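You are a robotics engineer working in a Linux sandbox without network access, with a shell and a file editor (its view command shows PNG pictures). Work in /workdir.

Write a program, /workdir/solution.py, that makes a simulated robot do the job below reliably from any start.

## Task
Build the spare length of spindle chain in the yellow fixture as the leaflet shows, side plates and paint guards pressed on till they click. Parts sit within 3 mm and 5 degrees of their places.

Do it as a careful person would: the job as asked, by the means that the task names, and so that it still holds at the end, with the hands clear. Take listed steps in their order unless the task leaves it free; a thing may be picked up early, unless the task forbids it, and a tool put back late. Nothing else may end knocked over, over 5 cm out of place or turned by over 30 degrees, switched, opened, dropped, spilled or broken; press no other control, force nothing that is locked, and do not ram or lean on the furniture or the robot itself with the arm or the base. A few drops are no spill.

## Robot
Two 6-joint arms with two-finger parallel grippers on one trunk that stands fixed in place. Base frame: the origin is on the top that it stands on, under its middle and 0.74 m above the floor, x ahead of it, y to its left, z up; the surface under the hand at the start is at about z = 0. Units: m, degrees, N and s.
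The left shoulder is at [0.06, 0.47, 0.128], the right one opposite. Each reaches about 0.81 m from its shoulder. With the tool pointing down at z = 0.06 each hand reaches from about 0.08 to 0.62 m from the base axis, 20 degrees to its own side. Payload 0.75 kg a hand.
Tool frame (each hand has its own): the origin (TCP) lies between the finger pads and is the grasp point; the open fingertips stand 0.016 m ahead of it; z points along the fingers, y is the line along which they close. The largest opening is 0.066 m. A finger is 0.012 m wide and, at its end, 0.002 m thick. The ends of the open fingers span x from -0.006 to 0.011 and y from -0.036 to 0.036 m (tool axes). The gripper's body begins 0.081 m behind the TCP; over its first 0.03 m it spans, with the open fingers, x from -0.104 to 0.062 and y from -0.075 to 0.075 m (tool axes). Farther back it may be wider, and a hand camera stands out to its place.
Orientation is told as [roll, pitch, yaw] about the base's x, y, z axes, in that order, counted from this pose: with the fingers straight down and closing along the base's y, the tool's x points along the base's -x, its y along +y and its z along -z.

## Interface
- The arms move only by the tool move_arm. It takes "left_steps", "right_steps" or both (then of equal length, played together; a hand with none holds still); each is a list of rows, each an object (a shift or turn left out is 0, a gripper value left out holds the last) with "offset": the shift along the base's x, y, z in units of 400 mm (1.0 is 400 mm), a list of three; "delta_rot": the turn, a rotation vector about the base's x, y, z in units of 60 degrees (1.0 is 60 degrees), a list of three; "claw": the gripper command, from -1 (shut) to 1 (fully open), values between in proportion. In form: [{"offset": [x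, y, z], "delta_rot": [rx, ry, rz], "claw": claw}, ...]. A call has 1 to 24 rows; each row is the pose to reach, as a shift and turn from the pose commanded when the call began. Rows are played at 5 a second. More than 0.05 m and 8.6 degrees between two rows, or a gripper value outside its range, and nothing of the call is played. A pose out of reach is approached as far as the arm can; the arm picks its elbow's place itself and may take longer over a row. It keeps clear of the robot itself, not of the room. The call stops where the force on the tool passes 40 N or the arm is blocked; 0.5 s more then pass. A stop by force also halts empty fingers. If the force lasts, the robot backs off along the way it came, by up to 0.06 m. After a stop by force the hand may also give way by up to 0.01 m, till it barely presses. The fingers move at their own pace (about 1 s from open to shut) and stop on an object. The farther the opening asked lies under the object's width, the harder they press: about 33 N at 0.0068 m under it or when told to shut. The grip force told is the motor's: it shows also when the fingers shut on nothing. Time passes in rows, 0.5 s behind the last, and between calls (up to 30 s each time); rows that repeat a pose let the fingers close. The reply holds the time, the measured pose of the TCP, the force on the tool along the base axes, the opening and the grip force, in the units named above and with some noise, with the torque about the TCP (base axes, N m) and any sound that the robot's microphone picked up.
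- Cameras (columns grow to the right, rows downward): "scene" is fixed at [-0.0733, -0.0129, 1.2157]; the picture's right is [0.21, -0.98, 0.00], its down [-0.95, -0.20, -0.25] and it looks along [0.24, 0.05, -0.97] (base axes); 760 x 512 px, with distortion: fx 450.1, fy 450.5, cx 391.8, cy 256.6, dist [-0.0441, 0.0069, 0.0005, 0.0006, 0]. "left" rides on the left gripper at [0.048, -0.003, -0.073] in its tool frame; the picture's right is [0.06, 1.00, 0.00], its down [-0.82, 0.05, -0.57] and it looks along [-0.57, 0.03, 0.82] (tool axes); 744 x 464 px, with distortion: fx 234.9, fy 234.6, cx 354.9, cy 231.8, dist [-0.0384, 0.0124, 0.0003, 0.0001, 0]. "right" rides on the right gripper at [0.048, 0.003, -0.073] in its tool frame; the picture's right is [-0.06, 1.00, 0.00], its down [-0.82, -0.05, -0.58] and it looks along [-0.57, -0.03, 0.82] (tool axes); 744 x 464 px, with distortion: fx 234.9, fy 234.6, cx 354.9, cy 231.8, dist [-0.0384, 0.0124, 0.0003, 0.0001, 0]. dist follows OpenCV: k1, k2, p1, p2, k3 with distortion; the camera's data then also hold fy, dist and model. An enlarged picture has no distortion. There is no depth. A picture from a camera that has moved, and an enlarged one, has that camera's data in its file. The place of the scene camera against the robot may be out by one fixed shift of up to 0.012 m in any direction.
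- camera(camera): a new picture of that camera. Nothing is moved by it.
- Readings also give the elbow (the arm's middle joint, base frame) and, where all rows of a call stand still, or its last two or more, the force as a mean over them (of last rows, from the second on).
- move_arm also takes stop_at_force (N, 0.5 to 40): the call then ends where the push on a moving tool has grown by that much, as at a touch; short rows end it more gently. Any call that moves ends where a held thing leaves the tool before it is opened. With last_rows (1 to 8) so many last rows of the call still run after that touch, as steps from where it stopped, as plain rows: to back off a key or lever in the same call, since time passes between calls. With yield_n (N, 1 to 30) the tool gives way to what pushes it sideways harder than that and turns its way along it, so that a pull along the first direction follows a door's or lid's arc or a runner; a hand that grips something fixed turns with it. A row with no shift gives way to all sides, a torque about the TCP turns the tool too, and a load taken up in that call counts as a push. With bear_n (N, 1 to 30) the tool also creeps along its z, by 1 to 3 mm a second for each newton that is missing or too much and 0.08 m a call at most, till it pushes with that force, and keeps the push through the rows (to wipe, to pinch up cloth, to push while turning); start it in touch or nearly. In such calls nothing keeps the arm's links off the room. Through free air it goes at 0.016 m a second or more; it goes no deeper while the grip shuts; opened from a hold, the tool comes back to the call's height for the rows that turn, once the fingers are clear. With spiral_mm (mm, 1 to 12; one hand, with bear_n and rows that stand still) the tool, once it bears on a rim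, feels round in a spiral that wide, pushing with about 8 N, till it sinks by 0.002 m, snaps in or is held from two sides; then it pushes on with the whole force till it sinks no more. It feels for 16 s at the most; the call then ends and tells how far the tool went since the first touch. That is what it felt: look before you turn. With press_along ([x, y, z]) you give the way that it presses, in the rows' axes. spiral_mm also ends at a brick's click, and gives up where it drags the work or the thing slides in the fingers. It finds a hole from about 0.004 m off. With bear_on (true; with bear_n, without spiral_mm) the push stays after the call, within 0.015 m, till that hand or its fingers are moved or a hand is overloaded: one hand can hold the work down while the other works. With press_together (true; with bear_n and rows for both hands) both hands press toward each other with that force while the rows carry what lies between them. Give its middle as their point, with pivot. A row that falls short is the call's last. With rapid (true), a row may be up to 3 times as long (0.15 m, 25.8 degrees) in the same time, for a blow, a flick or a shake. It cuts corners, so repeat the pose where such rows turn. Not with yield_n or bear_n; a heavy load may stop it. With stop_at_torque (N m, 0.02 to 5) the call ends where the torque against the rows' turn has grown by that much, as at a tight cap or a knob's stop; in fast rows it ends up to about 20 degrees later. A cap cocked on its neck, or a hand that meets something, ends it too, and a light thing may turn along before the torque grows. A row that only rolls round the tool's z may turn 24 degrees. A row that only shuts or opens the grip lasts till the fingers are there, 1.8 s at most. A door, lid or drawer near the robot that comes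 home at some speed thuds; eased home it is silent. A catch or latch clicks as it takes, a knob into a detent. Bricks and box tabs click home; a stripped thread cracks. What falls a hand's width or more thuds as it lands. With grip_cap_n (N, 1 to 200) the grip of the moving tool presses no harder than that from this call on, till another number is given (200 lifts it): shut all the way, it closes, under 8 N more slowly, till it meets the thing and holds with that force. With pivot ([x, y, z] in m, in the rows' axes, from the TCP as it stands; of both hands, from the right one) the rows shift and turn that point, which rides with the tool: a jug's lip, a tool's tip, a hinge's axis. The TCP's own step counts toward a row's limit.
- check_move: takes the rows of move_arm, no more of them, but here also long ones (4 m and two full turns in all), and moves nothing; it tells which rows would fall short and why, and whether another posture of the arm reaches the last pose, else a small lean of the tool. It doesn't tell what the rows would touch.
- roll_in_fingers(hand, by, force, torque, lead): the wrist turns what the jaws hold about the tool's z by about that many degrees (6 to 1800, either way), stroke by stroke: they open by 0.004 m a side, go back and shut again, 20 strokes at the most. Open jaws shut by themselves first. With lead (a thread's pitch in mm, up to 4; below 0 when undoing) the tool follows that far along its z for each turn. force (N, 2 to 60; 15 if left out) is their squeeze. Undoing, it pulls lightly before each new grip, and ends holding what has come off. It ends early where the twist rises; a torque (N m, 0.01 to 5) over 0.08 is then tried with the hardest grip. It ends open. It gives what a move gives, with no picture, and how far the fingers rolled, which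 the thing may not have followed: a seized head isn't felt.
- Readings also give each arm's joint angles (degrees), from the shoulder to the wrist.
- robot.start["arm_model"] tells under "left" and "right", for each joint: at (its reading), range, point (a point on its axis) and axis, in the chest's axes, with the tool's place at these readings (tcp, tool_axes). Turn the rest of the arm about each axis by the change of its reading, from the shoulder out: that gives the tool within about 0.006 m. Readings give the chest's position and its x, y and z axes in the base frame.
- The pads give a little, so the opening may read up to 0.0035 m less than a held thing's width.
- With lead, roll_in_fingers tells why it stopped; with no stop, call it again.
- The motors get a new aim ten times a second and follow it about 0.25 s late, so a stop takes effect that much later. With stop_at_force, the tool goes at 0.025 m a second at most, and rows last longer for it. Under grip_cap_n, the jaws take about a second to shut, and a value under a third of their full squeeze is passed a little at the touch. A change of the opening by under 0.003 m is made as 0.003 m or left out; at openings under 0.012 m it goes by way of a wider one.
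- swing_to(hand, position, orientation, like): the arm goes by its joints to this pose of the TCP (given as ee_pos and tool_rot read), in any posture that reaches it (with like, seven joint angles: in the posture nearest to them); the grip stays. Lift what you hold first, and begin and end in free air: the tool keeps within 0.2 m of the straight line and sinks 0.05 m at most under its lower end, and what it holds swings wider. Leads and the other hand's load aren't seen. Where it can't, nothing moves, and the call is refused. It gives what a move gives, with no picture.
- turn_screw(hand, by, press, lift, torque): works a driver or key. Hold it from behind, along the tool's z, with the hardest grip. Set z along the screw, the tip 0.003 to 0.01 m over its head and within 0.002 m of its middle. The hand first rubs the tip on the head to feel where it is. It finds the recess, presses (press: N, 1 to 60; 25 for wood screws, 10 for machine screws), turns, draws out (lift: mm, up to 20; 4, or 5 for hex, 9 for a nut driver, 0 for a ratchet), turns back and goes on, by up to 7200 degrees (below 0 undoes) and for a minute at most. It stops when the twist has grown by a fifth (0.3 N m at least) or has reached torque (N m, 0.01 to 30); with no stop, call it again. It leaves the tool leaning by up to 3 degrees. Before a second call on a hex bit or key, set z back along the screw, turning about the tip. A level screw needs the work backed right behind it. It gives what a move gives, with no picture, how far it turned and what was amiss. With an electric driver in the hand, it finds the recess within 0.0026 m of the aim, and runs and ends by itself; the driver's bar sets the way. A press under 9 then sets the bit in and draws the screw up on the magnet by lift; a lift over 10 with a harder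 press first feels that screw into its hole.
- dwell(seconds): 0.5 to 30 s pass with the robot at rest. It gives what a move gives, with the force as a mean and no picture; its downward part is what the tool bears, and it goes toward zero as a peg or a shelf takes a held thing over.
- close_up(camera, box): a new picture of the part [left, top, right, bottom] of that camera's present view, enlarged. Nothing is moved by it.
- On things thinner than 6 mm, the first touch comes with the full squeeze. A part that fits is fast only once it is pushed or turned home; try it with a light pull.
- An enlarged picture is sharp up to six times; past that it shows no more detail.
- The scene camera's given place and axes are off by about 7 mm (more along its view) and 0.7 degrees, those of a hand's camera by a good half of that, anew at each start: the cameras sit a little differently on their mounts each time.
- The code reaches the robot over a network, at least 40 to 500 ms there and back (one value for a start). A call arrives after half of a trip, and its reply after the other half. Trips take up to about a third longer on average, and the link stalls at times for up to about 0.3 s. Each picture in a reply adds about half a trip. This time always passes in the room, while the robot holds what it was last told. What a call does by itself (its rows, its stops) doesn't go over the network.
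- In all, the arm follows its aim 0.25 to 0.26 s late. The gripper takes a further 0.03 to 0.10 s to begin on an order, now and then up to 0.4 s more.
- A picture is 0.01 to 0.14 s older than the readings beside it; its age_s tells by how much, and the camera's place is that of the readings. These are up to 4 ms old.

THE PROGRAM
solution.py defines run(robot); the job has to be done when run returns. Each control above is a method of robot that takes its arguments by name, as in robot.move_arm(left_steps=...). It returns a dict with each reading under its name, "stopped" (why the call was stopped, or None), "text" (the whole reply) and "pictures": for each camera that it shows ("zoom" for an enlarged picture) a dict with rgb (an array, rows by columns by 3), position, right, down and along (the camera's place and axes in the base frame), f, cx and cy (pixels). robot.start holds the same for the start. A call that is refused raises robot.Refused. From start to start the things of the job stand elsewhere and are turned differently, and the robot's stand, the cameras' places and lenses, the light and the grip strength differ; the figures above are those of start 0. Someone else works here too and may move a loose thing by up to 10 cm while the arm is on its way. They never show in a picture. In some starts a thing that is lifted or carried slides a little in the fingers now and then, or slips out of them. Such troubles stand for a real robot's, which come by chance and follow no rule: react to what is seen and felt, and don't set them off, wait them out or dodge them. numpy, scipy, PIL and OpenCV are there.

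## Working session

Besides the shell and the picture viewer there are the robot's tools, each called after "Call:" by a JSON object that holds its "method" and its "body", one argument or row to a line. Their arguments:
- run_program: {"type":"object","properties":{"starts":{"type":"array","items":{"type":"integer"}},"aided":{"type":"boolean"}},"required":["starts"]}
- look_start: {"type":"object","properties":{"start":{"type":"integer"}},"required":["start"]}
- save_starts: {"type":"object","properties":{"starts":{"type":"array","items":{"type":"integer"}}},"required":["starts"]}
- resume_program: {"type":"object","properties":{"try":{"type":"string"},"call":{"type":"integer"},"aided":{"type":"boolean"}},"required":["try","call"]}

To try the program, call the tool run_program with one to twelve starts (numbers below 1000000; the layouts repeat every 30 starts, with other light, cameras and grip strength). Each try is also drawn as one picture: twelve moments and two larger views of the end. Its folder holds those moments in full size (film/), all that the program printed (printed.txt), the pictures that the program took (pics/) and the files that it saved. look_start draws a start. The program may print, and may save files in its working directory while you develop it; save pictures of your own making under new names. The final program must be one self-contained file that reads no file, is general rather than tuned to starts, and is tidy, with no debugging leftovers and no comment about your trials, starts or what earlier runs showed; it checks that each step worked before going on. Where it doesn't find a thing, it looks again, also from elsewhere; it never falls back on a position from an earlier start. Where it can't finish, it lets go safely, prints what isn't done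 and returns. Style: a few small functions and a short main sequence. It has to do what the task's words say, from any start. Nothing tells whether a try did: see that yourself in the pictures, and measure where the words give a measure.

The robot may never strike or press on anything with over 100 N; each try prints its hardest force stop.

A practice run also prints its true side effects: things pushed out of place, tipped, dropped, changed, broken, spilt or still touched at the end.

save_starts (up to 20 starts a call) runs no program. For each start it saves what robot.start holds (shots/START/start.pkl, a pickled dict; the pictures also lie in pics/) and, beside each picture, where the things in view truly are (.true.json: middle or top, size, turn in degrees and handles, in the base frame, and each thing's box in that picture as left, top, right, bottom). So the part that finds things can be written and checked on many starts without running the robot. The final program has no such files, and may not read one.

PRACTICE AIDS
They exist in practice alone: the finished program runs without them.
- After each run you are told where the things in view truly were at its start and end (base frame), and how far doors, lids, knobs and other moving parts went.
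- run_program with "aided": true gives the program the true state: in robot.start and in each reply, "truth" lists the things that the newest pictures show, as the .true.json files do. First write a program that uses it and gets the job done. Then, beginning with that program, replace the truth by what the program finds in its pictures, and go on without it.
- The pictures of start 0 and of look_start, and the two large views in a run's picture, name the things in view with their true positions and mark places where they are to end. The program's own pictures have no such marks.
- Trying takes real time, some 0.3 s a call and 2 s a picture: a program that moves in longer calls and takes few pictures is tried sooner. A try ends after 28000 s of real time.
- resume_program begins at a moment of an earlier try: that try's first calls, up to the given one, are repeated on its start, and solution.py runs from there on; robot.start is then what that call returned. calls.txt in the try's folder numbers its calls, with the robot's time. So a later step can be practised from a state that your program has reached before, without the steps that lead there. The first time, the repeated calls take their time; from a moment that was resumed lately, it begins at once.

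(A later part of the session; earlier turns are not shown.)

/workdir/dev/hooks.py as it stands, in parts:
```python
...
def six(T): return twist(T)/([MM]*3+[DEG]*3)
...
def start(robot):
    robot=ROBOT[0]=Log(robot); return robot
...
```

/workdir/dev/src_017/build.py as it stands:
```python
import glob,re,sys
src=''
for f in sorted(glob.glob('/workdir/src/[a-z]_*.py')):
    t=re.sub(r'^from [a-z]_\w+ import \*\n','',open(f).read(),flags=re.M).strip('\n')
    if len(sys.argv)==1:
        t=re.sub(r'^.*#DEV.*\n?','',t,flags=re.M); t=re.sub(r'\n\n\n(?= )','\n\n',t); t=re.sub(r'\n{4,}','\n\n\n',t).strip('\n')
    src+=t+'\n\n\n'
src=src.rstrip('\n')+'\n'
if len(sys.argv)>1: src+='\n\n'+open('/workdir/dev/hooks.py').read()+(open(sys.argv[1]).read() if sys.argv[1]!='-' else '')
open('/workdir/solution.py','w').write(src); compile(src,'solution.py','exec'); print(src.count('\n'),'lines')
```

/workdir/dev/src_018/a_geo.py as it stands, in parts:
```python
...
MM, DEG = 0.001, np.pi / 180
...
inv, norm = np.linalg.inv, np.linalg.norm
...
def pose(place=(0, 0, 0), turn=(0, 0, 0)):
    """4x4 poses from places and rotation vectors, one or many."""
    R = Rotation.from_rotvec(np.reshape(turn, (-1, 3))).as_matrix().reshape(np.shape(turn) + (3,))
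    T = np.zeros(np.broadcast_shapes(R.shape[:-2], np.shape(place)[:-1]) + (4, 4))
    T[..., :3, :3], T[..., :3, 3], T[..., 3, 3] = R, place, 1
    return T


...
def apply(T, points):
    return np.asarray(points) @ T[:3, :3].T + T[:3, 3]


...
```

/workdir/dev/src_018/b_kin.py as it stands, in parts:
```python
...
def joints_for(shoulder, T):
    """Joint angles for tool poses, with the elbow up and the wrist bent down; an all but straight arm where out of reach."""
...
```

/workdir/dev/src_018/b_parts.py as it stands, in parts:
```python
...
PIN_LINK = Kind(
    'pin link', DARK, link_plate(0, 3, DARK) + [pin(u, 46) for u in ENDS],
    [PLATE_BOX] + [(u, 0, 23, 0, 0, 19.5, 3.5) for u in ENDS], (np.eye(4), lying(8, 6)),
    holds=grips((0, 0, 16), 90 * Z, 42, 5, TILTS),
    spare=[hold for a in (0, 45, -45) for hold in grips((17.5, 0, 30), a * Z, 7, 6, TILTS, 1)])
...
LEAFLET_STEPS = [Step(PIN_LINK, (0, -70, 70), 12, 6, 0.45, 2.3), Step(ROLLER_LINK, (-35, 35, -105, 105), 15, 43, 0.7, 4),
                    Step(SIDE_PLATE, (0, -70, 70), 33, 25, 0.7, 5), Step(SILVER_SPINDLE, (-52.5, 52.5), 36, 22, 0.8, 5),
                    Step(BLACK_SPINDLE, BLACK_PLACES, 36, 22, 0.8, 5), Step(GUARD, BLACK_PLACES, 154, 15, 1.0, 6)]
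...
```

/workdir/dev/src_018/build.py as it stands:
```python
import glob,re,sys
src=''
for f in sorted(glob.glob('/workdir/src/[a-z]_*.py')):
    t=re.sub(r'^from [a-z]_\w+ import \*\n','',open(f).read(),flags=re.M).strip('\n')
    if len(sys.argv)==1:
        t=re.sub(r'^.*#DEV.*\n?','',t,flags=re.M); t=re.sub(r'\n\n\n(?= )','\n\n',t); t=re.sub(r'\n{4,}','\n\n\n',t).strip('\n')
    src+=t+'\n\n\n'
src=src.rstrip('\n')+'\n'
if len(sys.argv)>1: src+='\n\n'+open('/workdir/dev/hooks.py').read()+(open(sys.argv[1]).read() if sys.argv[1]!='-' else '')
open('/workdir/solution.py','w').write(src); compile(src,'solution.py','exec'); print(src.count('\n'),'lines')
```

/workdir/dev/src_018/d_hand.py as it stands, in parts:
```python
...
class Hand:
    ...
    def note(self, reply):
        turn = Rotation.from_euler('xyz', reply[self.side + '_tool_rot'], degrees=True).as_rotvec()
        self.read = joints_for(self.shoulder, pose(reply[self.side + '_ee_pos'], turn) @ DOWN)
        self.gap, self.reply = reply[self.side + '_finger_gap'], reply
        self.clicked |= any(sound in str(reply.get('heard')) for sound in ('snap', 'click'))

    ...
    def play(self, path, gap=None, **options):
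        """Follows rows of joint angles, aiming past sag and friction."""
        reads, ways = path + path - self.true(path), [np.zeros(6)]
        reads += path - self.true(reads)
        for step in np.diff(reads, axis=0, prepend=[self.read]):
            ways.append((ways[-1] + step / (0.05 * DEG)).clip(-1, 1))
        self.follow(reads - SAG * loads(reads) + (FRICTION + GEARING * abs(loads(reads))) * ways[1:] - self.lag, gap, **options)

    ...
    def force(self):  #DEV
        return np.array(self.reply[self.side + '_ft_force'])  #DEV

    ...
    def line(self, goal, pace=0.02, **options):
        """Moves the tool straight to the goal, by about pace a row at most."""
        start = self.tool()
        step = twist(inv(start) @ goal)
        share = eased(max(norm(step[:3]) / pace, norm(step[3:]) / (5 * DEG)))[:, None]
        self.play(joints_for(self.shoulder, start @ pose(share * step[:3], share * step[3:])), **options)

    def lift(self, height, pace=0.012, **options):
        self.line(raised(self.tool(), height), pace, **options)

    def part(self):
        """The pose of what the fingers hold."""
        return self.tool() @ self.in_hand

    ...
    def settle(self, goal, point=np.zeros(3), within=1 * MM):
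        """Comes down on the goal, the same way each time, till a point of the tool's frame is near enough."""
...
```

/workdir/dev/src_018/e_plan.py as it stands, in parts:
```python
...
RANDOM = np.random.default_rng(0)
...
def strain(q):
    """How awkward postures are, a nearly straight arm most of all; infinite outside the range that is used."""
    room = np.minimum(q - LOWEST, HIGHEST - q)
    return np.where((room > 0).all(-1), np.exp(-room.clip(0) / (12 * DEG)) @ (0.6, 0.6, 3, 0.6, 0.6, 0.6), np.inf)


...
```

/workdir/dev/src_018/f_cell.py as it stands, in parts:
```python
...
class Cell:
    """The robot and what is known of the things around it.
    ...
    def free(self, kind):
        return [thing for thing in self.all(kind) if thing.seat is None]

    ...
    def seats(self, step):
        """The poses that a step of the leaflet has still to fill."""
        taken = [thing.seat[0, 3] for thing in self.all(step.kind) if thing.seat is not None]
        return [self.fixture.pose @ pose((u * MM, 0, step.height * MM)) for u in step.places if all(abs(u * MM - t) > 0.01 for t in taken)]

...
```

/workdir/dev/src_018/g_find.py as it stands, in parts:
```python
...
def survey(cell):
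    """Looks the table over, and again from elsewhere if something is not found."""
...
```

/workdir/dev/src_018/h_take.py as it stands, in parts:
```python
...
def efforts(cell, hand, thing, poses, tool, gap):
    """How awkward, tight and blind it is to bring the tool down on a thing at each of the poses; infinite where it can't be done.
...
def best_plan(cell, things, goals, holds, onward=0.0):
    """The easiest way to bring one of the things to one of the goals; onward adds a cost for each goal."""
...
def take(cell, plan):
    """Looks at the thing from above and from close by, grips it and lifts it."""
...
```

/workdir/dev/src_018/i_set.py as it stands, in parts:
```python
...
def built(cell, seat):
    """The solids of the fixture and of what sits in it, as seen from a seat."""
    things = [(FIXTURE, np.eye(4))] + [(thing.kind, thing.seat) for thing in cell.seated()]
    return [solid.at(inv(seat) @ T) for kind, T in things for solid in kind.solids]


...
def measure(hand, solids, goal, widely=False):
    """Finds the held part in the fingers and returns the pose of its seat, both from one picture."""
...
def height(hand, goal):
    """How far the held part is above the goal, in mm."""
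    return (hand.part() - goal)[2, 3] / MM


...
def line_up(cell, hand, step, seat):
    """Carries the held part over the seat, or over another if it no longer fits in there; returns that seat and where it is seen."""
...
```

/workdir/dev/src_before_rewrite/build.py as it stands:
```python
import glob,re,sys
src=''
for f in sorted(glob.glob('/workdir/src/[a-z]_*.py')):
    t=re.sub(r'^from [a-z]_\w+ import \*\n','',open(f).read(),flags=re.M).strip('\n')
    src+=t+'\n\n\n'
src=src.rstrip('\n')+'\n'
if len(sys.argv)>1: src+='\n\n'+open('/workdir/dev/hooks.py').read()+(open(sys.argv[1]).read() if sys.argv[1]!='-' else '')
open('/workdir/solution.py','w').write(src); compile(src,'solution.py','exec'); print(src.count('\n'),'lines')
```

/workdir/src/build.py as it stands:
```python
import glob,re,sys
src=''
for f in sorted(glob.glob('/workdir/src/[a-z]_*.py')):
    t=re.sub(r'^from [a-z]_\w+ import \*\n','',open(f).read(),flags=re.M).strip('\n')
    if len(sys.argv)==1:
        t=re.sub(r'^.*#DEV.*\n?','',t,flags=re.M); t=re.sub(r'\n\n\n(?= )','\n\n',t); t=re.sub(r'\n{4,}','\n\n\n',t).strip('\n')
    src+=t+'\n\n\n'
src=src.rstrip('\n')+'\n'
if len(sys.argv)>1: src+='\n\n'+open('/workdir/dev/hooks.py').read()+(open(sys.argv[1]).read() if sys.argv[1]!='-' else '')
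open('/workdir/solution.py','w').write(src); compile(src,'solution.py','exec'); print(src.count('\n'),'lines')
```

```bash
cd /workdir && python3 - <<'E'
import glob,re,numpy as np
for d in sorted(glob.glob('runs/01[678]_*')):
    k=0
    for l in open(d+'/notes.txt'):
        w=l.split()
        if 'TAKE' in l: k+=1; kind=' '.join(w[3:7]); first=True
        if 'gripped' in l: tg=w[1]; g=w[3]
        if 'left the tool' in l or 'slipped' in l: print(d,'grasp',k,kind,'gripped',tg,'at',w[1],l[l.find('row'):][:8])
        if 'in fingers' in l and first:
            first=False
            m=re.search(r'\[(.*?)\]',l)
            if m:
                x=np.array(m.group(1).split(),float)
                if np.abs(x[:3]).max()>4.5 or np.abs(x[3:]).max()>4: print('    ',d,'grasp',k,kind,'SLID',x,'gap',g,w[-1])
E
```

```text
     runs/017_start0 grasp 1 pin link left 0 SLID [5.4 5.2 5.  6.5] gap 40.60 40.60
     runs/017_start0 grasp 2 pin link left 0 SLID [6.1 5.3 4.9 4.3] gap 40.60 40.60
     runs/017_start0 grasp 3 pin link left 1 SLID [5.3 4.5 4.4 5.7] gap 40.60 40.60
     runs/017_start0 grasp 4 roller link left 0 SLID [6.  6.1 4.  6. ] gap 10.60 10.60
     runs/017_start0 grasp 5 roller link left 0 SLID [6.1 5.1 6.2 6.2] gap 10.60 10.60
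     runs/017_start0 grasp 6 roller link left 0 SLID [6.1 6.  4.5 3.4] gap 10.60 10.60
     runs/017_start0 grasp 7 roller link right 22 SLID [6.5 6.4 6.4 6.3] gap 14.50 14.50
     runs/017_start0 grasp 8 roller link right 0 SLID [4.9 5.1 4.7 4.6] gap 8.90 8.90
     runs/017_start0 grasp 9 side plate right 0 SLID [4.9 5.3 4.8 5. ] gap 9.20 8.90
     runs/017_start0 grasp 10 side plate right 1 SLID [4.5 4.2 4.3 4.1] gap 10.20 10.20
     runs/017_start0 grasp 11 side plate left 4 SLID [6.2 5.4 5.6 5.7] gap 10.60 10.60
     runs/017_start0 grasp 12 silver spindle right 0 SLID [6.2 5.6 4.4 3.4 3.6 3.8 4.2] gap 10.20 10.20
     runs/017_start0 grasp 13 silver spindle right 5 SLID [5.5 5.4 4.1 3.6 3.9 4.3 4.5] gap 10.60 10.20
     runs/017_start0 grasp 14 silver spindle left 0 SLID [6.4 5.5 4.4 3.7 4.  3.7 4. ] gap 10.60 10.20
     runs/017_start0 grasp 15 black spindle left 0 SLID [9.  8.1 4.9 3.9 4.  5.5 5.9] gap 10.20 10.20
     runs/017_start0 grasp 16 black spindle right 0 SLID [8.5 7.4 6.3 3.9 3.7 5.6 5.9] gap 10.20 10.20
     runs/017_start0 grasp 17 black spindle left 0 SLID [8.6 8.  5.8 4.1 3.7 5.6 5.3] gap 9.90 10.20
     runs/017_start0 grasp 18 black spindle left 0 SLID [8.7 7.1 4.8 4.3 3.9 8.2 7.4] gap 10.20 10.20
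     runs/017_start0 grasp 19 paint guard left 4 SLID [5.9 5.3 5.2 5.1] gap 19.10 19.10
     runs/017_start0 grasp 20 paint guard left 24 SLID [4.9 3.  4.4 4.8] gap 19.50 19.50
     runs/017_start0 grasp 23 paint guard right 0 SLID [6.  4.8 4.9 5.9] gap 19.10 19.10
     runs/017_start0 grasp 24 paint guard right 0 SLID [6.7 4.4 5.4 6.2] gap 19.10 19.10
     runs/017_start0 grasp 25 paint guard right 89 SLID [5.  5.  5.  5.1] gap 41.30 41.30
     runs/017_start0 grasp 26 paint guard left 2 SLID [7.2 3.9 6.7 6.8] gap 19.10 19.10
     runs/017_start0 grasp 27 paint guard right 12 SLID [5.1 5.  4.9 4.9] gap 19.50 19.50
     runs/017_start0 grasp 28 paint guard right 0 SLID [5.2 4.1 3.6 5.5] gap 19.10 19.10
     runs/017_start1 grasp 1 pin link left 0 SLID [6.7 5.4 5.5 4.6] gap 40.80 40.80
     runs/017_start1 grasp 2 pin link left 0 SLID [6.9 5.7 5.5 5.3] gap 40.80 40.80
     runs/017_start1 grasp 3 pin link left 0 SLID [6.6 5.1 5.3 5.2] gap 40.80 40.80
     runs/017_start1 grasp 4 roller link left 0 SLID [5.8 2.6 4.6 5.7] gap 10.40 10.40
     runs/017_start1 grasp 6 roller link left 0 SLID [5.8 5.  5.4 5.9] gap 10.40 10.40
     runs/017_start1 grasp 7 roller link left 0 SLID [5.9 6.1 6.1 6. ] gap 9.00 9.00
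     runs/017_start1 grasp 8 roller link left 0 SLID [6.1 5.2 5.2 6. ] gap 10.40 10.40
     runs/017_start1 grasp 9 side plate right 0 SLID [5.5 3.9 3.9 5.6] gap 10.40 10.40
     runs/017_start1 grasp 10 side plate right 1 SLID [5.1 4.2 3.9 4.6] gap 10.40 10.40
     runs/017_start1 grasp 11 side plate left 3 SLID [4.7 4.4 4.8 4. ] gap 10.40 10.40
     runs/017_start1 grasp 12 silver spindle right 0 SLID [6.9 6.3 4.1 3.6 3.8 5.3 4.3] gap 10.20 10.00
     runs/017_start1 grasp 13 silver spindle left 3 SLID [6.4 5.9 5.  3.9 3.8 4.4 4.3] gap 10.40 10.40
     runs/017_start1 grasp 14 black spindle left 0 SLID [8.7 8.1 5.8 4.3 4.3 5.4 5.6] gap 10.20 10.20
     runs/017_start1 grasp 15 black spindle right 0 SLID [8.6 7.2 5.5 3.7 3.9 5.2 5.6] gap 10.20 10.20
     runs/017_start1 grasp 16 black spindle left 1 SLID [8.6 7.4 4.5 4.4 3.9 4.5 5.7] gap 10.20 10.20
     runs/017_start1 grasp 17 black spindle left 1 SLID [8.7 7.7 6.3 4.4 4.5 5.7 5.8] gap 10.20 10.20
     runs/017_start1 grasp 18 black spindle left 1 SLID [9.  7.7 5.1 5.3 5.5 5.5 5.7] gap 10.20 10.20
     runs/017_start1 grasp 19 paint guard left 0 SLID [6.9 4.2 5.3 6.8] gap 19.20 19.20
     runs/017_start1 grasp 20 paint guard left 11 SLID [5.  4.9 4.7 5. ] gap 19.40 19.40
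     runs/017_start1 grasp 21 paint guard left 0 SLID [7.4 4.  5.7 6.9] gap 19.20 19.20
     runs/017_start11 grasp 1 pin link left 0 SLID [5.4 5.5 4.9 5.8] gap 40.60 40.60
     runs/017_start11 grasp 2 pin link right 0 SLID [5.8 5.  4.9 5.7] gap 40.60 40.60
     runs/017_start11 grasp 3 pin link left 1 SLID [5.6 5.3 4.1 5.6] gap 40.60 40.60
     runs/017_start11 grasp 4 roller link left 0 SLID [5.8 5.7 3.6 3.8] gap 10.40 10.40
     runs/017_start11 grasp 5 roller link left 0 SLID [6.3 6.3 6.5 6.4] gap 10.40 10.40
     runs/017_start11 grasp 6 roller link left 0 SLID [6.  6.  5.1 5.9] gap 10.40 10.40
     runs/017_start11 grasp 7 roller link left 3 SLID [7.6 7.6 7.3 5.2] gap 10.40 10.40
     runs/017_start11 grasp 9 side plate right 0 SLID [4.5 4.6 4.7 5.2] gap 10.40 10.40
     runs/017_start11 grasp 10 side plate right 0 SLID [4.9 5.1 5.  4.4] gap 10.40 10.40
     runs/017_start11 grasp 12 side plate right 0 SLID [4.1 4.4 3.4 4.1] gap 10.40 10.40
     runs/017_start11 grasp 13 silver spindle right 0 SLID [6.3 5.6 4.9 3.9 3.3 4.7 4.4] gap 10.10 10.10
     runs/017_start11 grasp 14 silver spindle right 0 SLID [6.8 6.1 4.4 4.3 3.9 4.6 4.4] gap 10.40 10.40
     runs/017_start11 grasp 15 black spindle right 0 SLID [8.7 6.6 4.3 4.2 4.1 4.9 5.5] gap 10.10 10.10
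     runs/017_start11 grasp 16 black spindle left 0 SLID [9.  7.8 5.7 4.9 4.4 5.6 5.8] gap 10.10 10.10
     runs/017_start11 grasp 17 black spindle right 0 SLID [8.9 7.4 5.3 4.5 4.3 4.2 6. ] gap 9.90 9.90
     runs/017_start11 grasp 18 black spindle right 0 SLID [8.9 7.3 5.4 5.5 5.8 6.6 7.2] gap 10.10 10.10
     runs/017_start11 grasp 19 paint guard left 4 SLID [5.3 4.8 5.2 6. ] gap 19.40 19.40
     runs/017_start11 grasp 20 paint guard right 0 SLID [5.5 5.6 4.7 5.6] gap 19.40 19.40
     runs/017_start11 grasp 21 paint guard left 2 SLID [6.9 3.7 6.6 6.5] gap 19.40 19.40
     runs/017_start11 grasp 22 paint guard right 26 SLID [5.2 5.2 4.8 5. ] gap 19.40 19.40
     runs/017_start11 grasp 23 paint guard right 0 SLID [5.4 5.4 4.9 5.3] gap 19.40 19.40
     runs/017_start12 grasp 1 pin link left 0 SLID [5.5 5.1 5.4 4.4] gap 40.80 40.80
     runs/017_start12 grasp 2 pin link left 0 SLID [5.3 5.2 4.8 6.3] gap 40.80 40.80
     runs/017_start12 grasp 3 pin link left 2 SLID [5.4 4.6 4.1 4. ] gap 40.80 40.80
     runs/017_start12 grasp 4 roller link left 0 SLID [6.  4.7 5.5 5.6] gap 10.60 10.60
     runs/017_start12 grasp 5 roller link left 0 SLID [6.  6.  3.8 2.6] gap 10.60 10.60
     runs/017_start12 grasp 6 roller link left 0 SLID [5.9 6.1 3.5 3.2] gap 10.60 10.60
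     runs/017_start12 grasp 7 roller link right 2 SLID [6.  6.1 6.  6.3] gap 10.60 10.60
     runs/017_start12 grasp 8 side plate right 0 SLID [5.7 5.1 5.  5.9] gap 10.30 10.30
     runs/017_start12 grasp 9 side plate right 0 SLID [6.  5.5 5.1 6.1] gap 10.30 10.30
     runs/017_start12 grasp 10 side plate right 0 SLID [6.3 5.6 5.6 6. ] gap 10.30 10.30
     runs/017_start12 grasp 11 silver spindle right 0 SLID [6.7 5.8 5.1 3.6 3.5 4.5 4. ] gap 10.30 10.30
     runs/017_start12 grasp 12 silver spindle right 0 SLID [7.  6.5 4.8 4.4 3.9 3.6 3.9] gap 10.30 10.30
     runs/017_start12 grasp 13 black spindle right 0 SLID [8.9 7.7 4.7 4.3 4.1 4.2 5.6] gap 10.10 10.10
     runs/017_start12 grasp 14 black spindle left 0 SLID [9.  7.9 3.9 4.2 4.  5.6 6. ] gap 10.10 10.10
     runs/017_start12 grasp 15 black spindle right 0 SLID [8.9 7.6 5.9 3.9 3.7 6.  5.8] gap 10.10 10.10
     runs/017_start12 grasp 16 black spindle right 0 SLID [8.2 6.1 4.4 4.4 4.5 7.1 6.8] gap 10.10 10.10
     runs/017_start12 grasp 17 paint guard right 12 SLID [5.5 5.5 4.4 2.9] gap 19.20 19.20
     runs/017_start12 grasp 18 paint guard right 0 SLID [5.7 3.1 5.1 5.4] gap 19.00 19.00
     runs/017_start12 grasp 20 paint guard left 0 SLID [6.3 6.2 5.5 5. ] gap 19.20 19.20
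     runs/017_start12 grasp 21 paint guard right 89 SLID [5.6 5.2 5.6 5.1] gap 41.30 41.30
     runs/017_start12 grasp 22 paint guard right 2 SLID [7.2 4.  6.5 6.9] gap 19.00 19.00
     runs/017_start12 grasp 23 paint guard right 54 SLID [4.6 4.5 4.7 4.1] gap 19.20 19.20
     runs/017_start14 grasp 1 pin link left 0 SLID [5.9 4.7 4.9 3.4] gap 40.70 40.70
     runs/017_start14 grasp 2 pin link left 0 SLID [5.3 5.4 5.3 5.9] gap 40.70 40.70
     runs/017_start14 grasp 3 pin link left 4 SLID [6.4 6.4 4.2 2.3] gap 40.70 40.70
     runs/017_start14 grasp 4 roller link left 0 SLID [6.2 6.1 4.  6.2] gap 10.40 10.40
     runs/017_start14 grasp 6 roller link right 0 SLID [5.7 5.6 4.4 5.6] gap 10.40 10.40
     runs/017_start14 grasp 7 roller link left 3 SLID [7.3 7.2 5.7 7.3] gap 10.40 10.40
     runs/017_start14 grasp 8 roller link left 9 SLID [6.9 6.9 5.9 6.9] gap 49.60 49.60
     runs/017_start14 grasp 9 side plate right 0 SLID [5.7 5.  5.1 5.6] gap 10.40 10.40
runs/017_start14 grasp 10 side plate right 0 gripped 442s at 445s row 5 (r
     runs/017_start14 grasp 11 side plate right 0 SLID [5.7 5.5 5.6 5.9] gap 10.40 10.40
     runs/017_start17 grasp 1 pin link right 0 SLID [6.2 4.9 5.5 5.5] gap 40.70 40.70
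     runs/017_start17 grasp 2 pin link left 0 SLID [6.4 5.  5.4 4.1] gap 40.80 40.80
     runs/017_start17 grasp 3 pin link right 0 SLID [6.2 4.4 4.4 4.3] gap 40.80 40.80
     runs/017_start17 grasp 4 roller link left 0 SLID [6.  5.9 5.8 5.9] gap 10.50 10.50
     runs/017_start17 grasp 5 roller link right 0 SLID [5.7 5.8 4.4 4.7] gap 10.50 10.50
     runs/017_start17 grasp 6 roller link left 0 SLID [5.6 5.7 5.1 5.7] gap 10.50 10.50
     runs/017_start17 grasp 7 roller link left 0 SLID [5.7 5.6 5.6 5.7] gap 10.50 10.50
     runs/017_start17 grasp 8 side plate right 0 SLID [6.  5.3 5.1 6.1] gap 10.50 10.50
     runs/017_start17 grasp 9 side plate right 0 SLID [5.5 5.  4.5 5.9] gap 10.50 10.50
     runs/017_start17 grasp 10 side plate right 0 SLID [6.4 5.5 5.3 6.2] gap 10.50 10.50
     runs/017_start17 grasp 11 silver spindle right 0 SLID [7.3 6.1 4.2 3.7 3.5 4.7 4.3] gap 10.20 10.20
     runs/017_start17 grasp 12 silver spindle right 0 SLID [7.2 5.9 4.6 4.  4.1 4.1 4.3] gap 10.40 10.40
     runs/017_start17 grasp 13 black spindle left 0 SLID [9.  8.1 6.1 4.4 4.  5.3 5. ] gap 10.10 10.10
     runs/017_start17 grasp 14 black spindle right 0 SLID [8.9 7.8 3.9 3.6 4.  6.2 5.8] gap 10.10 10.10
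     runs/017_start17 grasp 15 black spindle left 0 SLID [8.8 7.2 4.3 4.2 4.4 4.9 5.4] gap 10.30 10.30
     runs/017_start17 grasp 16 black spindle left 0 SLID [8.8 6.4 5.5 4.3 4.4 7.9 7.2] gap 10.30 10.30
     runs/017_start17 grasp 17 black spindle left 1 SLID [8.5 6.4 4.4 4.5 4.1 4.7 5.9] gap 10.10 10.10
     runs/017_start17 grasp 18 paint guard left 4 SLID [6.5 5.1 5.7 6.5] gap 19.40 19.40
     runs/017_start17 grasp 19 paint guard left 6 SLID [5.6 4.5 4.3 4.8] gap 19.30 19.30
     runs/017_start17 grasp 20 paint guard right 89 SLID [4.2 3.7 4.  4.1] gap 41.20 41.20
     runs/017_start17 grasp 21 paint guard right 0 SLID [5.1 3.4 4.8 4.8] gap 19.40 19.40
     runs/017_start17 grasp 22 paint guard right 90 SLID [4.5 4.6 4.6 4.4] gap 41.30 41.10
     runs/017_start17 grasp 23 paint guard right 0 SLID [5.5 4.4 4.9 5.8] gap 19.40 19.40
     runs/017_start19 grasp 1 pin link right 0 SLID [5.5 5.  4.5 5.7] gap 40.70 40.70
     runs/017_start19 grasp 2 pin link left 0 SLID [6.5 5.3 4.4 5.5] gap 40.70 40.70
     runs/017_start19 grasp 3 pin link left 0 SLID [6.4 5.4 4.3 2.5] gap 40.70 40.70
     runs/017_start19 grasp 5 roller link left 0 SLID [4.6 4.7 3.7 3.3] gap 10.40 10.40
     runs/017_start19 grasp 6 roller link left 0 SLID [4.6 4.3 3.5 3. ] gap 10.40 10.40
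     runs/017_start19 grasp 7 roller link right 0 SLID [5.7 5.2 4.9 5.4] gap 10.40 10.40
     runs/017_start19 grasp 9 roller link right 0 SLID [5.8 5.1 4.7 4. ] gap 10.40 10.40
     runs/017_start19 grasp 10 side plate right 0 SLID [5.5 4.6 5.3 4.4] gap 10.40 10.40
     runs/017_start19 grasp 11 side plate right 0 SLID [5.9 5.  5.7 4.9] gap 10.40 10.40
     runs/017_start19 grasp 12 side plate right 0 SLID [6.  4.6 5.8 6.3] gap 10.40 10.40
     runs/017_start3 grasp 1 pin link left 0 SLID [5.6 4.9 4.9 5.5] gap 40.80 40.80
     runs/017_start3 grasp 2 pin link left 0 SLID [6.4 5.  4.9 4.5] gap 40.80 40.50
     runs/017_start3 grasp 3 pin link left 0 SLID [5.6 4.9 5.  5.6] gap 40.80 40.80
     runs/017_start3 grasp 4 roller link left 0 SLID [6.1 6.1 4.2 6.1] gap 10.50 10.50
     runs/017_start3 grasp 5 roller link left 0 SLID [5.8 5.8 5.  5.8] gap 10.50 10.50
     runs/017_start3 grasp 6 roller link left 0 SLID [5.9 5.9 4.9 5.9] gap 10.50 10.50
     runs/017_start3 grasp 7 roller link left 0 SLID [5.7 5.6 5.7 5.6] gap 10.50 10.50
     runs/017_start3 grasp 8 side plate right 0 SLID [6.2 4.7 5.1 6.2] gap 10.50 10.50
runs/017_start3 grasp 9 side plate right 0 gripped 393s at 395s row 6 (r
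     runs/017_start3 grasp 10 side plate right 0 SLID [5.  5.2 4.8 5.5] gap 10.50 10.50
     runs/017_start3 grasp 12 side plate right 4 SLID [6.3 5.8 5.9 5.6] gap 10.50 10.50
     runs/017_start3 grasp 13 silver spindle right 0 SLID [7.1 5.9 4.4 4.3 4.1 4.9 5. ] gap 10.30 10.30
     runs/017_start3 grasp 14 silver spindle right 3 SLID [6.6 5.5 4.7 3.8 3.5 4.  4.7] gap 10.00 10.30
     runs/017_start3 grasp 15 black spindle right 0 SLID [8.8 7.5 5.8 4.2 3.6 5.8 5.3] gap 10.30 10.30
     runs/017_start3 grasp 16 black spindle left 0 SLID [9.  8.  4.6 3.8 4.  5.6 5.7] gap 10.00 10.00
     runs/017_start3 grasp 17 black spindle right 0 SLID [8.8 8.  4.2 4.5 4.  5.6 6.6] gap 10.30 10.30
     runs/017_start3 grasp 18 black spindle right 0 SLID [8.4 7.  4.8 5.  4.7 6.6 6.5] gap 10.30 10.30
     runs/017_start3 grasp 19 paint guard left 0 SLID [6.  5.8 5.7 5.7] gap 19.20 19.20
     runs/017_start3 grasp 21 paint guard right 6 SLID [6.1 3.9 5.9 5.2] gap 19.20 19.20
     runs/017_start3 grasp 23 paint guard left 2 SLID [7.  4.3 5.6 6.7] gap 18.90 18.90
     runs/017_start3 grasp 24 paint guard left 89 SLID [4.5 4.  4.6 4.6] gap 41.30 41.30
     runs/017_start3 grasp 25 paint guard left 0 SLID [6.7 3.7 6.  6.6] gap 19.20 19.20
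     runs/017_start4 grasp 1 pin link left 0 SLID [5.7 5.2 5.2 5.7] gap 40.60 40.60
     runs/017_start4 grasp 2 pin link left 4 SLID [5.9 6.  4.1 2.5] gap 40.60 40.60
     runs/017_start4 grasp 3 pin link right 0 SLID [5.8 5.3 5.3 5.9] gap 40.60 40.60
     runs/017_start4 grasp 5 roller link left 0 SLID [5.9 5.9 5.5 5.9] gap 10.50 10.50
     runs/017_start4 grasp 6 roller link left 0 SLID [6.  6.  5.9 6. ] gap 10.50 10.50
     runs/017_start4 grasp 7 roller link left 0 SLID [5.8 5.8 6.  5.8] gap 10.50 10.50
     runs/017_start4 grasp 8 roller link right 1 SLID [6.  5.9 4.3 6.1] gap 10.50 10.50
     runs/017_start4 grasp 9 side plate right 0 SLID [5.1 5.1 4.8 5.8] gap 10.50 10.50
     runs/017_start4 grasp 10 side plate right 0 SLID [5.3 5.  4.9 5.5] gap 10.50 10.50
     runs/017_start4 grasp 11 side plate right 0 SLID [5.6 5.5 5.3 5.9] gap 10.50 10.50
     runs/017_start4 grasp 12 silver spindle right 0 SLID [5.7 5.3 4.  4.  4.2 3.7 4.3] gap 10.10 10.10
     runs/017_start4 grasp 13 silver spindle right 0 SLID [7.1 7.  5.2 3.8 3.8 4.8 4.6] gap 10.10 10.10
     runs/017_start4 grasp 14 black spindle right 0 SLID [8.9 7.9 5.4 4.6 3.9 6.  6. ] gap 10.10 10.10
     runs/017_start4 grasp 15 black spindle left 0 SLID [8.7 7.5 5.3 4.  4.1 5.2 5.5] gap 10.10 10.10
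     runs/017_start4 grasp 16 black spindle right 0 SLID [8.8 7.6 4.  4.3 4.  5.  6.2] gap 10.10 10.10
     runs/017_start4 grasp 17 black spindle right 1 SLID [8.6 6.9 5.1 4.5 5.2 4.6 5.2] gap 10.10 10.10
     runs/017_start4 grasp 18 paint guard left 0 SLID [6.  3.8 5.5 5.4] gap 19.20 19.20
     runs/017_start4 grasp 19 paint guard left 0 SLID [5.9 3.7 4.1 5.8] gap 19.20 19.20
     runs/017_start4 grasp 20 paint guard left 0 SLID [6.  3.6 5.  5.7] gap 19.20 19.20
     runs/017_start4 grasp 21 paint guard left 0 SLID [5.7 5.9 5.3 5.5] gap 19.20 19.20
     runs/017_start4 grasp 22 paint guard left 4 SLID [5.8 5.9 5.5 4.6] gap 19.20 19.20
     runs/017_start4 grasp 23 paint guard left 6 SLID [6.7 3.6 6.2 6. ] gap 19.20 19.20
     runs/017_start4 grasp 24 paint guard right 89 SLID [4.3 4.3 4.4 4.4] gap 41.30 41.30
     runs/017_start4 grasp 25 paint guard right 0 SLID [5.6 3.7 4.2 5.2] gap 19.20 19.20
     runs/017_start5 grasp 1 pin link right 0 SLID [5.8 4.7 5.  5.6] gap 40.60 40.60
     runs/017_start5 grasp 2 pin link left 0 SLID [5.7 4.7 4.8 5.2] gap 40.60 40.60
     runs/017_start5 grasp 3 pin link left 2 SLID [5.1 4.7 4.4 3.9] gap 40.60 40.60
     runs/017_start5 grasp 4 roller link left 0 SLID [5.7 5.5 5.5 5.6] gap 10.50 10.50
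     runs/017_start5 grasp 5 roller link left 0 SLID [6.  5.3 4.9 6. ] gap 10.50 10.50
runs/017_start5 grasp 6 roller link left 0 gripped 269s at 274s row 13 (
     runs/017_start5 grasp 8 roller link left 0 SLID [5.8 4.1 5.  5.9] gap 10.50 10.50
     runs/017_start5 grasp 9 roller link left 3 SLID [6.8 3.  6.5 6.8] gap 10.50 10.50
     runs/017_start5 grasp 10 side plate right 0 SLID [5.9 4.3 4.2 5.9] gap 10.50 10.50
     runs/017_start5 grasp 11 side plate right 0 SLID [5.1 4.4 4.4 5.3] gap 10.50 10.50
     runs/017_start5 grasp 12 side plate right 5 SLID [4.9 5.  3.9 1.9] gap 10.50 10.50
     runs/017_start5 grasp 13 silver spindle right 0 SLID [6.9 5.6 4.9 3.1 3.8 4.9 5. ] gap 10.10 10.10
     runs/017_start5 grasp 14 silver spindle right 0 SLID [7.1 6.3 4.5 3.7 3.9 3.9 5. ] gap 10.50 10.10
     runs/017_start5 grasp 15 black spindle right 0 SLID [8.8 7.1 5.4 3.8 3.8 5.9 5.7] gap 10.10 10.10
     runs/017_start5 grasp 16 black spindle left 3 SLID [8.4 7.5 4.5 4.  3.8 5.8 4.4] gap 10.10 10.10
     runs/017_start5 grasp 17 black spindle right 0 SLID [8.6 7.5 4.2 4.2 4.2 6.  6.2] gap 10.10 10.10
     runs/017_start5 grasp 18 black spindle right 1 SLID [9.2 7.2 5.  4.7 4.5 4.8 6.5] gap 10.10 10.10
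     runs/017_start5 grasp 19 paint guard left 0 SLID [5.7 3.5 4.7 5.4] gap 18.90 18.90
     runs/017_start5 grasp 20 paint guard right 0 SLID [5.9 3.7 4.7 5.6] gap 19.20 19.20
     runs/017_start5 grasp 21 paint guard left 6 SLID [6.2 4.  5.5 5.9] gap 19.20 19.20
     runs/017_start5 grasp 22 paint guard right 28 SLID [5.3 5.3 4.9 5. ] gap 19.20 19.20
     runs/017_start5 grasp 23 paint guard right 0 SLID [6.  4.  4.7 5.4] gap 18.90 18.90
     runs/017_start8 grasp 1 pin link left 0 SLID [6.3 4.8 5.2 4.4] gap 40.60 40.60
     runs/017_start8 grasp 2 pin link left 0 SLID [5.3 4.9 4.8 4.2] gap 40.60 40.60
     runs/017_start8 grasp 3 pin link left 4 SLID [6.  6.3 4.6 3.4] gap 40.60 40.60
     runs/017_start8 grasp 4 roller link right 0 SLID [5.9 5.9 4.3 5.9] gap 10.40 10.40
runs/017_start8 grasp 5 roller link left 0 gripped 255s at 256s row 6 (l
     runs/017_start8 grasp 6 roller link left 0 SLID [5.4 4.4 5.2 5.2] gap 10.40 10.40
     runs/017_start8 grasp 7 roller link left 0 SLID [5.4 4.4 4.3 4.2] gap 10.40 10.40
     runs/017_start8 grasp 8 roller link right 0 SLID [5.4 5.1 4.2 5.4] gap 10.40 10.40
     runs/017_start8 grasp 9 side plate right 0 SLID [6.  5.4 5.4 6.1] gap 10.40 10.40
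     runs/017_start8 grasp 10 side plate right 0 SLID [5.8 5.  5.1 6.1] gap 10.40 10.40
     runs/017_start8 grasp 11 side plate right 0 SLID [6.3 5.4 5.4 6.5] gap 10.40 10.40
     runs/017_start8 grasp 12 silver spindle right 0 SLID [6.8 6.2 3.9 3.5 3.3 4.7 4.5] gap 10.10 10.10
     runs/017_start8 grasp 14 silver spindle right 0 SLID [7.2 6.  4.5 4.1 4.  4.3 4.8] gap 10.10 10.10
     runs/017_start8 grasp 15 black spindle right 0 SLID [8.8 7.7 6.  4.4 4.5 5.1 5.9] gap 10.10 10.10
     runs/017_start8 grasp 16 black spindle left 3 SLID [5.5 7.6 5.3 4.7 3.8 3.2 3.4] gap 10.40 10.10
     runs/017_start8 grasp 17 black spindle right 1 SLID [8.7 7.5 4.6 3.8 3.5 4.1 5.4] gap 10.40 10.10
     runs/017_start8 grasp 18 black spindle right 1 SLID [8.  7.5 5.6 4.9 4.6 5.3 5.8] gap 10.10 10.10
     runs/017_start8 grasp 19 paint guard left 0 SLID [4.  3.8 4.6 4.6] gap 18.80 18.80
     runs/017_start8 grasp 20 paint guard right 0 SLID [5.6 5.4 4.8 5.4] gap 19.10 19.10
     runs/017_start8 grasp 21 paint guard right 12 SLID [5.8 5.7 5.7 5.7] gap 19.10 19.10
     runs/017_start8 grasp 22 paint guard right 2 SLID [7.1 3.5 6.7 6.8] gap 19.40 19.40
     runs/017_start8 grasp 23 paint guard right 37 SLID [5.6 5.5 5.6 5.5] gap 18.80 18.80
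     runs/017_start8 grasp 24 paint guard left 0 SLID [4.7 3.9 3.7 5.3] gap 18.80 18.80
     runs/017_start9 grasp 1 pin link left 0 SLID [6.  5.  5.  4.1] gap 40.60 40.60
     runs/017_start9 grasp 2 pin link left 0 SLID [6.  4.6 4.9 5.1] gap 40.60 40.60
     runs/017_start9 grasp 3 pin link left 6 SLID [7.2 7.2 3.3 4.3] gap 40.60 40.60
     runs/017_start9 grasp 4 roller link left 0 SLID [6.  5.9 5.9 4.3] gap 10.50 10.50
     runs/017_start9 grasp 5 roller link left 0 SLID [6.  5.2 3.8 6. ] gap 10.50 10.50
     runs/017_start9 grasp 6 roller link left 4 SLID [5.8 5.8 6.  5.7] gap 10.50 10.50
     runs/017_start9 grasp 7 roller link left 4 SLID [5.8 5.9 5.7 5.9] gap 10.50 10.50
     runs/017_start9 grasp 8 side plate right 0 SLID [5.4 4.8 4.6 5.6] gap 10.50 10.50
     runs/017_start9 grasp 9 side plate right 1 SLID [4.7 5.1 2.6 4. ] gap 10.50 10.50
     runs/018_start1 grasp 9 side plate right 4 SLID [-2.9  1.1  1.4  0.3  4.2  0.5] gap 10.40 10.40
     runs/018_start10 grasp 21 paint guard left 24 SLID [-0.4  0.5  0.5 -0.   4.5 -1.3] gap 19.20 19.20
     runs/018_start13 grasp 1 pin link right 0 SLID [ 1.3  0.9  1.1  1.4 -4.8  0.7] gap 40.60 40.60
     runs/018_start13 grasp 12 silver spindle right 3 SLID [ 4.8 -0.  -2.7 -0.6 -3.1  0.2] gap 10.10 10.10
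runs/018_start14 grasp 6 roller link left 3 gripped 254s at 256s row 5 (l
     runs/018_start15 grasp 2 pin link left 0 SLID [ 0.2 -2.2  0.4 -0.1 -0.1  5.1] gap 40.80 40.50
     runs/018_start15 grasp 4 pin link right 0 SLID [ 1.7  0.3  1.2 -0.2  0.9 -5.8] gap 40.80 40.50
     runs/018_start19 grasp 2 pin link left 0 SLID [-0.9 -2.6  2.6  0.8 -4.5  0.2] gap 40.70 40.70
runs/018_start6 grasp 1 pin link left 0 gripped 87s at 89s row 6 (l
runs/018_start6 grasp 6 roller link left 0 gripped 351s at 353s row 6 (l
     runs/018_start6 grasp 15 silver spindle left 8 SLID [17.4 -2.3 23.1 -0.4  0.  -0.6] gap 10.00 10.30
     runs/018_start6 grasp 18 black spindle left 3 SLID [14.2  0.6 25.1  0.2 -0.7  0.5] gap 10.20 10.20
     runs/018_start7 grasp 12 silver spindle right 3 SLID [-4.6  0.6  3.6  0.7  3.3 -0. ] gap 10.10 10.10
```

```bash
cd /workdir && cat > dev/x9.py <<'E'


def leaning(goal, side, lean, back, up):
    return goal @ pose((side * (25.5 - back) * MM, 0, up * MM), side * lean * DEG * Y) @ pose(-side * 25.5 * MM * X)


VARIANTS = [(15, 3, 4, 0), (8, 3, 4, 0), (15, 2, 3, 1), (22, 3, 4, 0)]


def trial(cell, hand, step, seat, goal, variant, err, flip):
    lean, back, over, up = VARIANTS[variant]
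    solids = built(cell, seat)
    costs = [strain(joints_for(hand.shoulder, leaning(goal, s, lean, back, 12) @ inv(hand.in_hand))) for s in (1, -1)]
    side = (1, -1)[np.argmin(costs)]
    if flip and max(costs) < 2.5: side = -side
    hand.line(leaning(goal, side, lean, back, 12) @ inv(hand.in_hand), 0.008)
    goal = measure(hand, solids, goal)
    aim = goal @ pose(err * MM)
    hand.settle(leaning(aim, side, lean, back, 8) @ inv(hand.in_hand), apply(hand.in_hand, side * 20 * MM * X), 0.7 * MM)
    way = ([(lean, back, h) for h in np.linspace(8, up, 6)[1:]] + [(lean, back, up)] + [(lean, b, up) for b in np.linspace(back, -over, 5)[1:]]
           + [(lean, -over, up)])
    hand.play(joints_for(hand.shoulder, np.array([leaning(aim, side, *w) for w in way]) @ inv(hand.in_hand)))
    heel = apply(inv(goal) @ hand.part(), side * 25.5 * MM * X) / MM - side * 25.5 * X
    F = hand.force()
    way = [(a, -over + (over - 1.5) * k / 7, up - (up + 0.5) * k / 7) for k, a in enumerate(lean * np.array([.85, .65, .45, .3, .18, .08, 0, -.03]))] + [(0, -1, -2), (0, 0, -2)]
    hand.play(joints_for(hand.shoulder, np.array([leaning(aim, side, *w) for w in way]) @ inv(hand.in_hand)))
    read, G = six(inv(goal) @ hand.part()), hand.in_hand
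    goal = measure(hand, solids, goal)
    note('RESULT', variant, side, round(seat[0, 3] / MM), hand.side, err=err, heel=heel * (side, 1, 1), F=F, read=read, seen=six(inv(goal) @ hand.part()), F2=hand.force(), slid=six(inv(G) @ hand.in_hand))
    hand.lift((step.entry + 12 - height(hand, goal)) * MM, 0.006)
    return goal


def run(robot):
    robot = start(robot)
    cell = Cell(robot)
    survey(cell)
    step = LEAFLET_STEPS[0]
    plan = best_plan(cell, cell.free(PIN_LINK), cell.seats(step)[:1], PIN_LINK.holds)
    take(cell, plan)
    hand, k = plan.hand, 0
    costs, goals = efforts(cell, hand, hand.held, cell.seats(step), inv(hand.in_hand), hand.gap + 9 * MM)
    order = [i for i in np.argsort(-costs) if costs[i] < 4][:2]
    for i in order:
        seat, goal = line_up(cell, hand, step, inv(cell.fixture.pose) @ goals[i])
        for n in range(12):
            err = np.array([RANDOM.choice([-1, 1]), RANDOM.choice([-0.6, 0.6]), 0]) * (n >= 4)
            goal = trial(cell, hand, step, seat, goal, n % 4, err, n >= 8)
            if hand.gap < 0.035: return
        hand.lift(0.03)
E
python3 src/build.py dev/x9.py && timeout 300 python3 dev/mock.py 2 && grep RESULT /tmp/mock_start2/notes.txt | head -3
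```

```text
1635 lines
mock 2 seated 0 snapped 0 sim 375s real 48s
47 81s RESULT 0 1 0 left err=[0.0 0.0 0.0] heel=[2.8 -1.0 6.9] F=[0.0 0.0 0.0] read=[-0.1 0.1 0.0 0.0 -0.1 -0.1] seen=[-0.2 0.1 -0.0 0.0 -0.1 -0.1] F2=[0.0 0.0 0.0] slid=[-0.0 0.0 -0.0 0.0 -0.0 0.0]
54 92s RESULT 1 1 0 left err=[-0.0 0.0 0.0] heel=[2.8 -1.0 7.0] F=[0.0 0.0 0.0] read=[0.9 0.4 -0.0 0.1 -0.3 0.1] seen=[0.9 0.4 -0.0 0.1 -0.3 0.0] F2=[0.0 0.0 0.0] slid=[-0.0 0.0 -0.0 -0.0 -0.0 -0.0]
61 105s RESULT 2 1 0 left err=[-0.0 -0.0 0.0] heel=[1.8 -1.0 7.9] F=[0.0 0.0 0.0] read=[-0.1 0.1 0.0 0.0 -0.1 -0.1] seen=[-0.1 0.1 -0.0 0.0 -0.1 -0.0] F2=[0.0 0.0 0.0] slid=[0.0 0.0 -0.0 0.0 -0.0 0.0]
```

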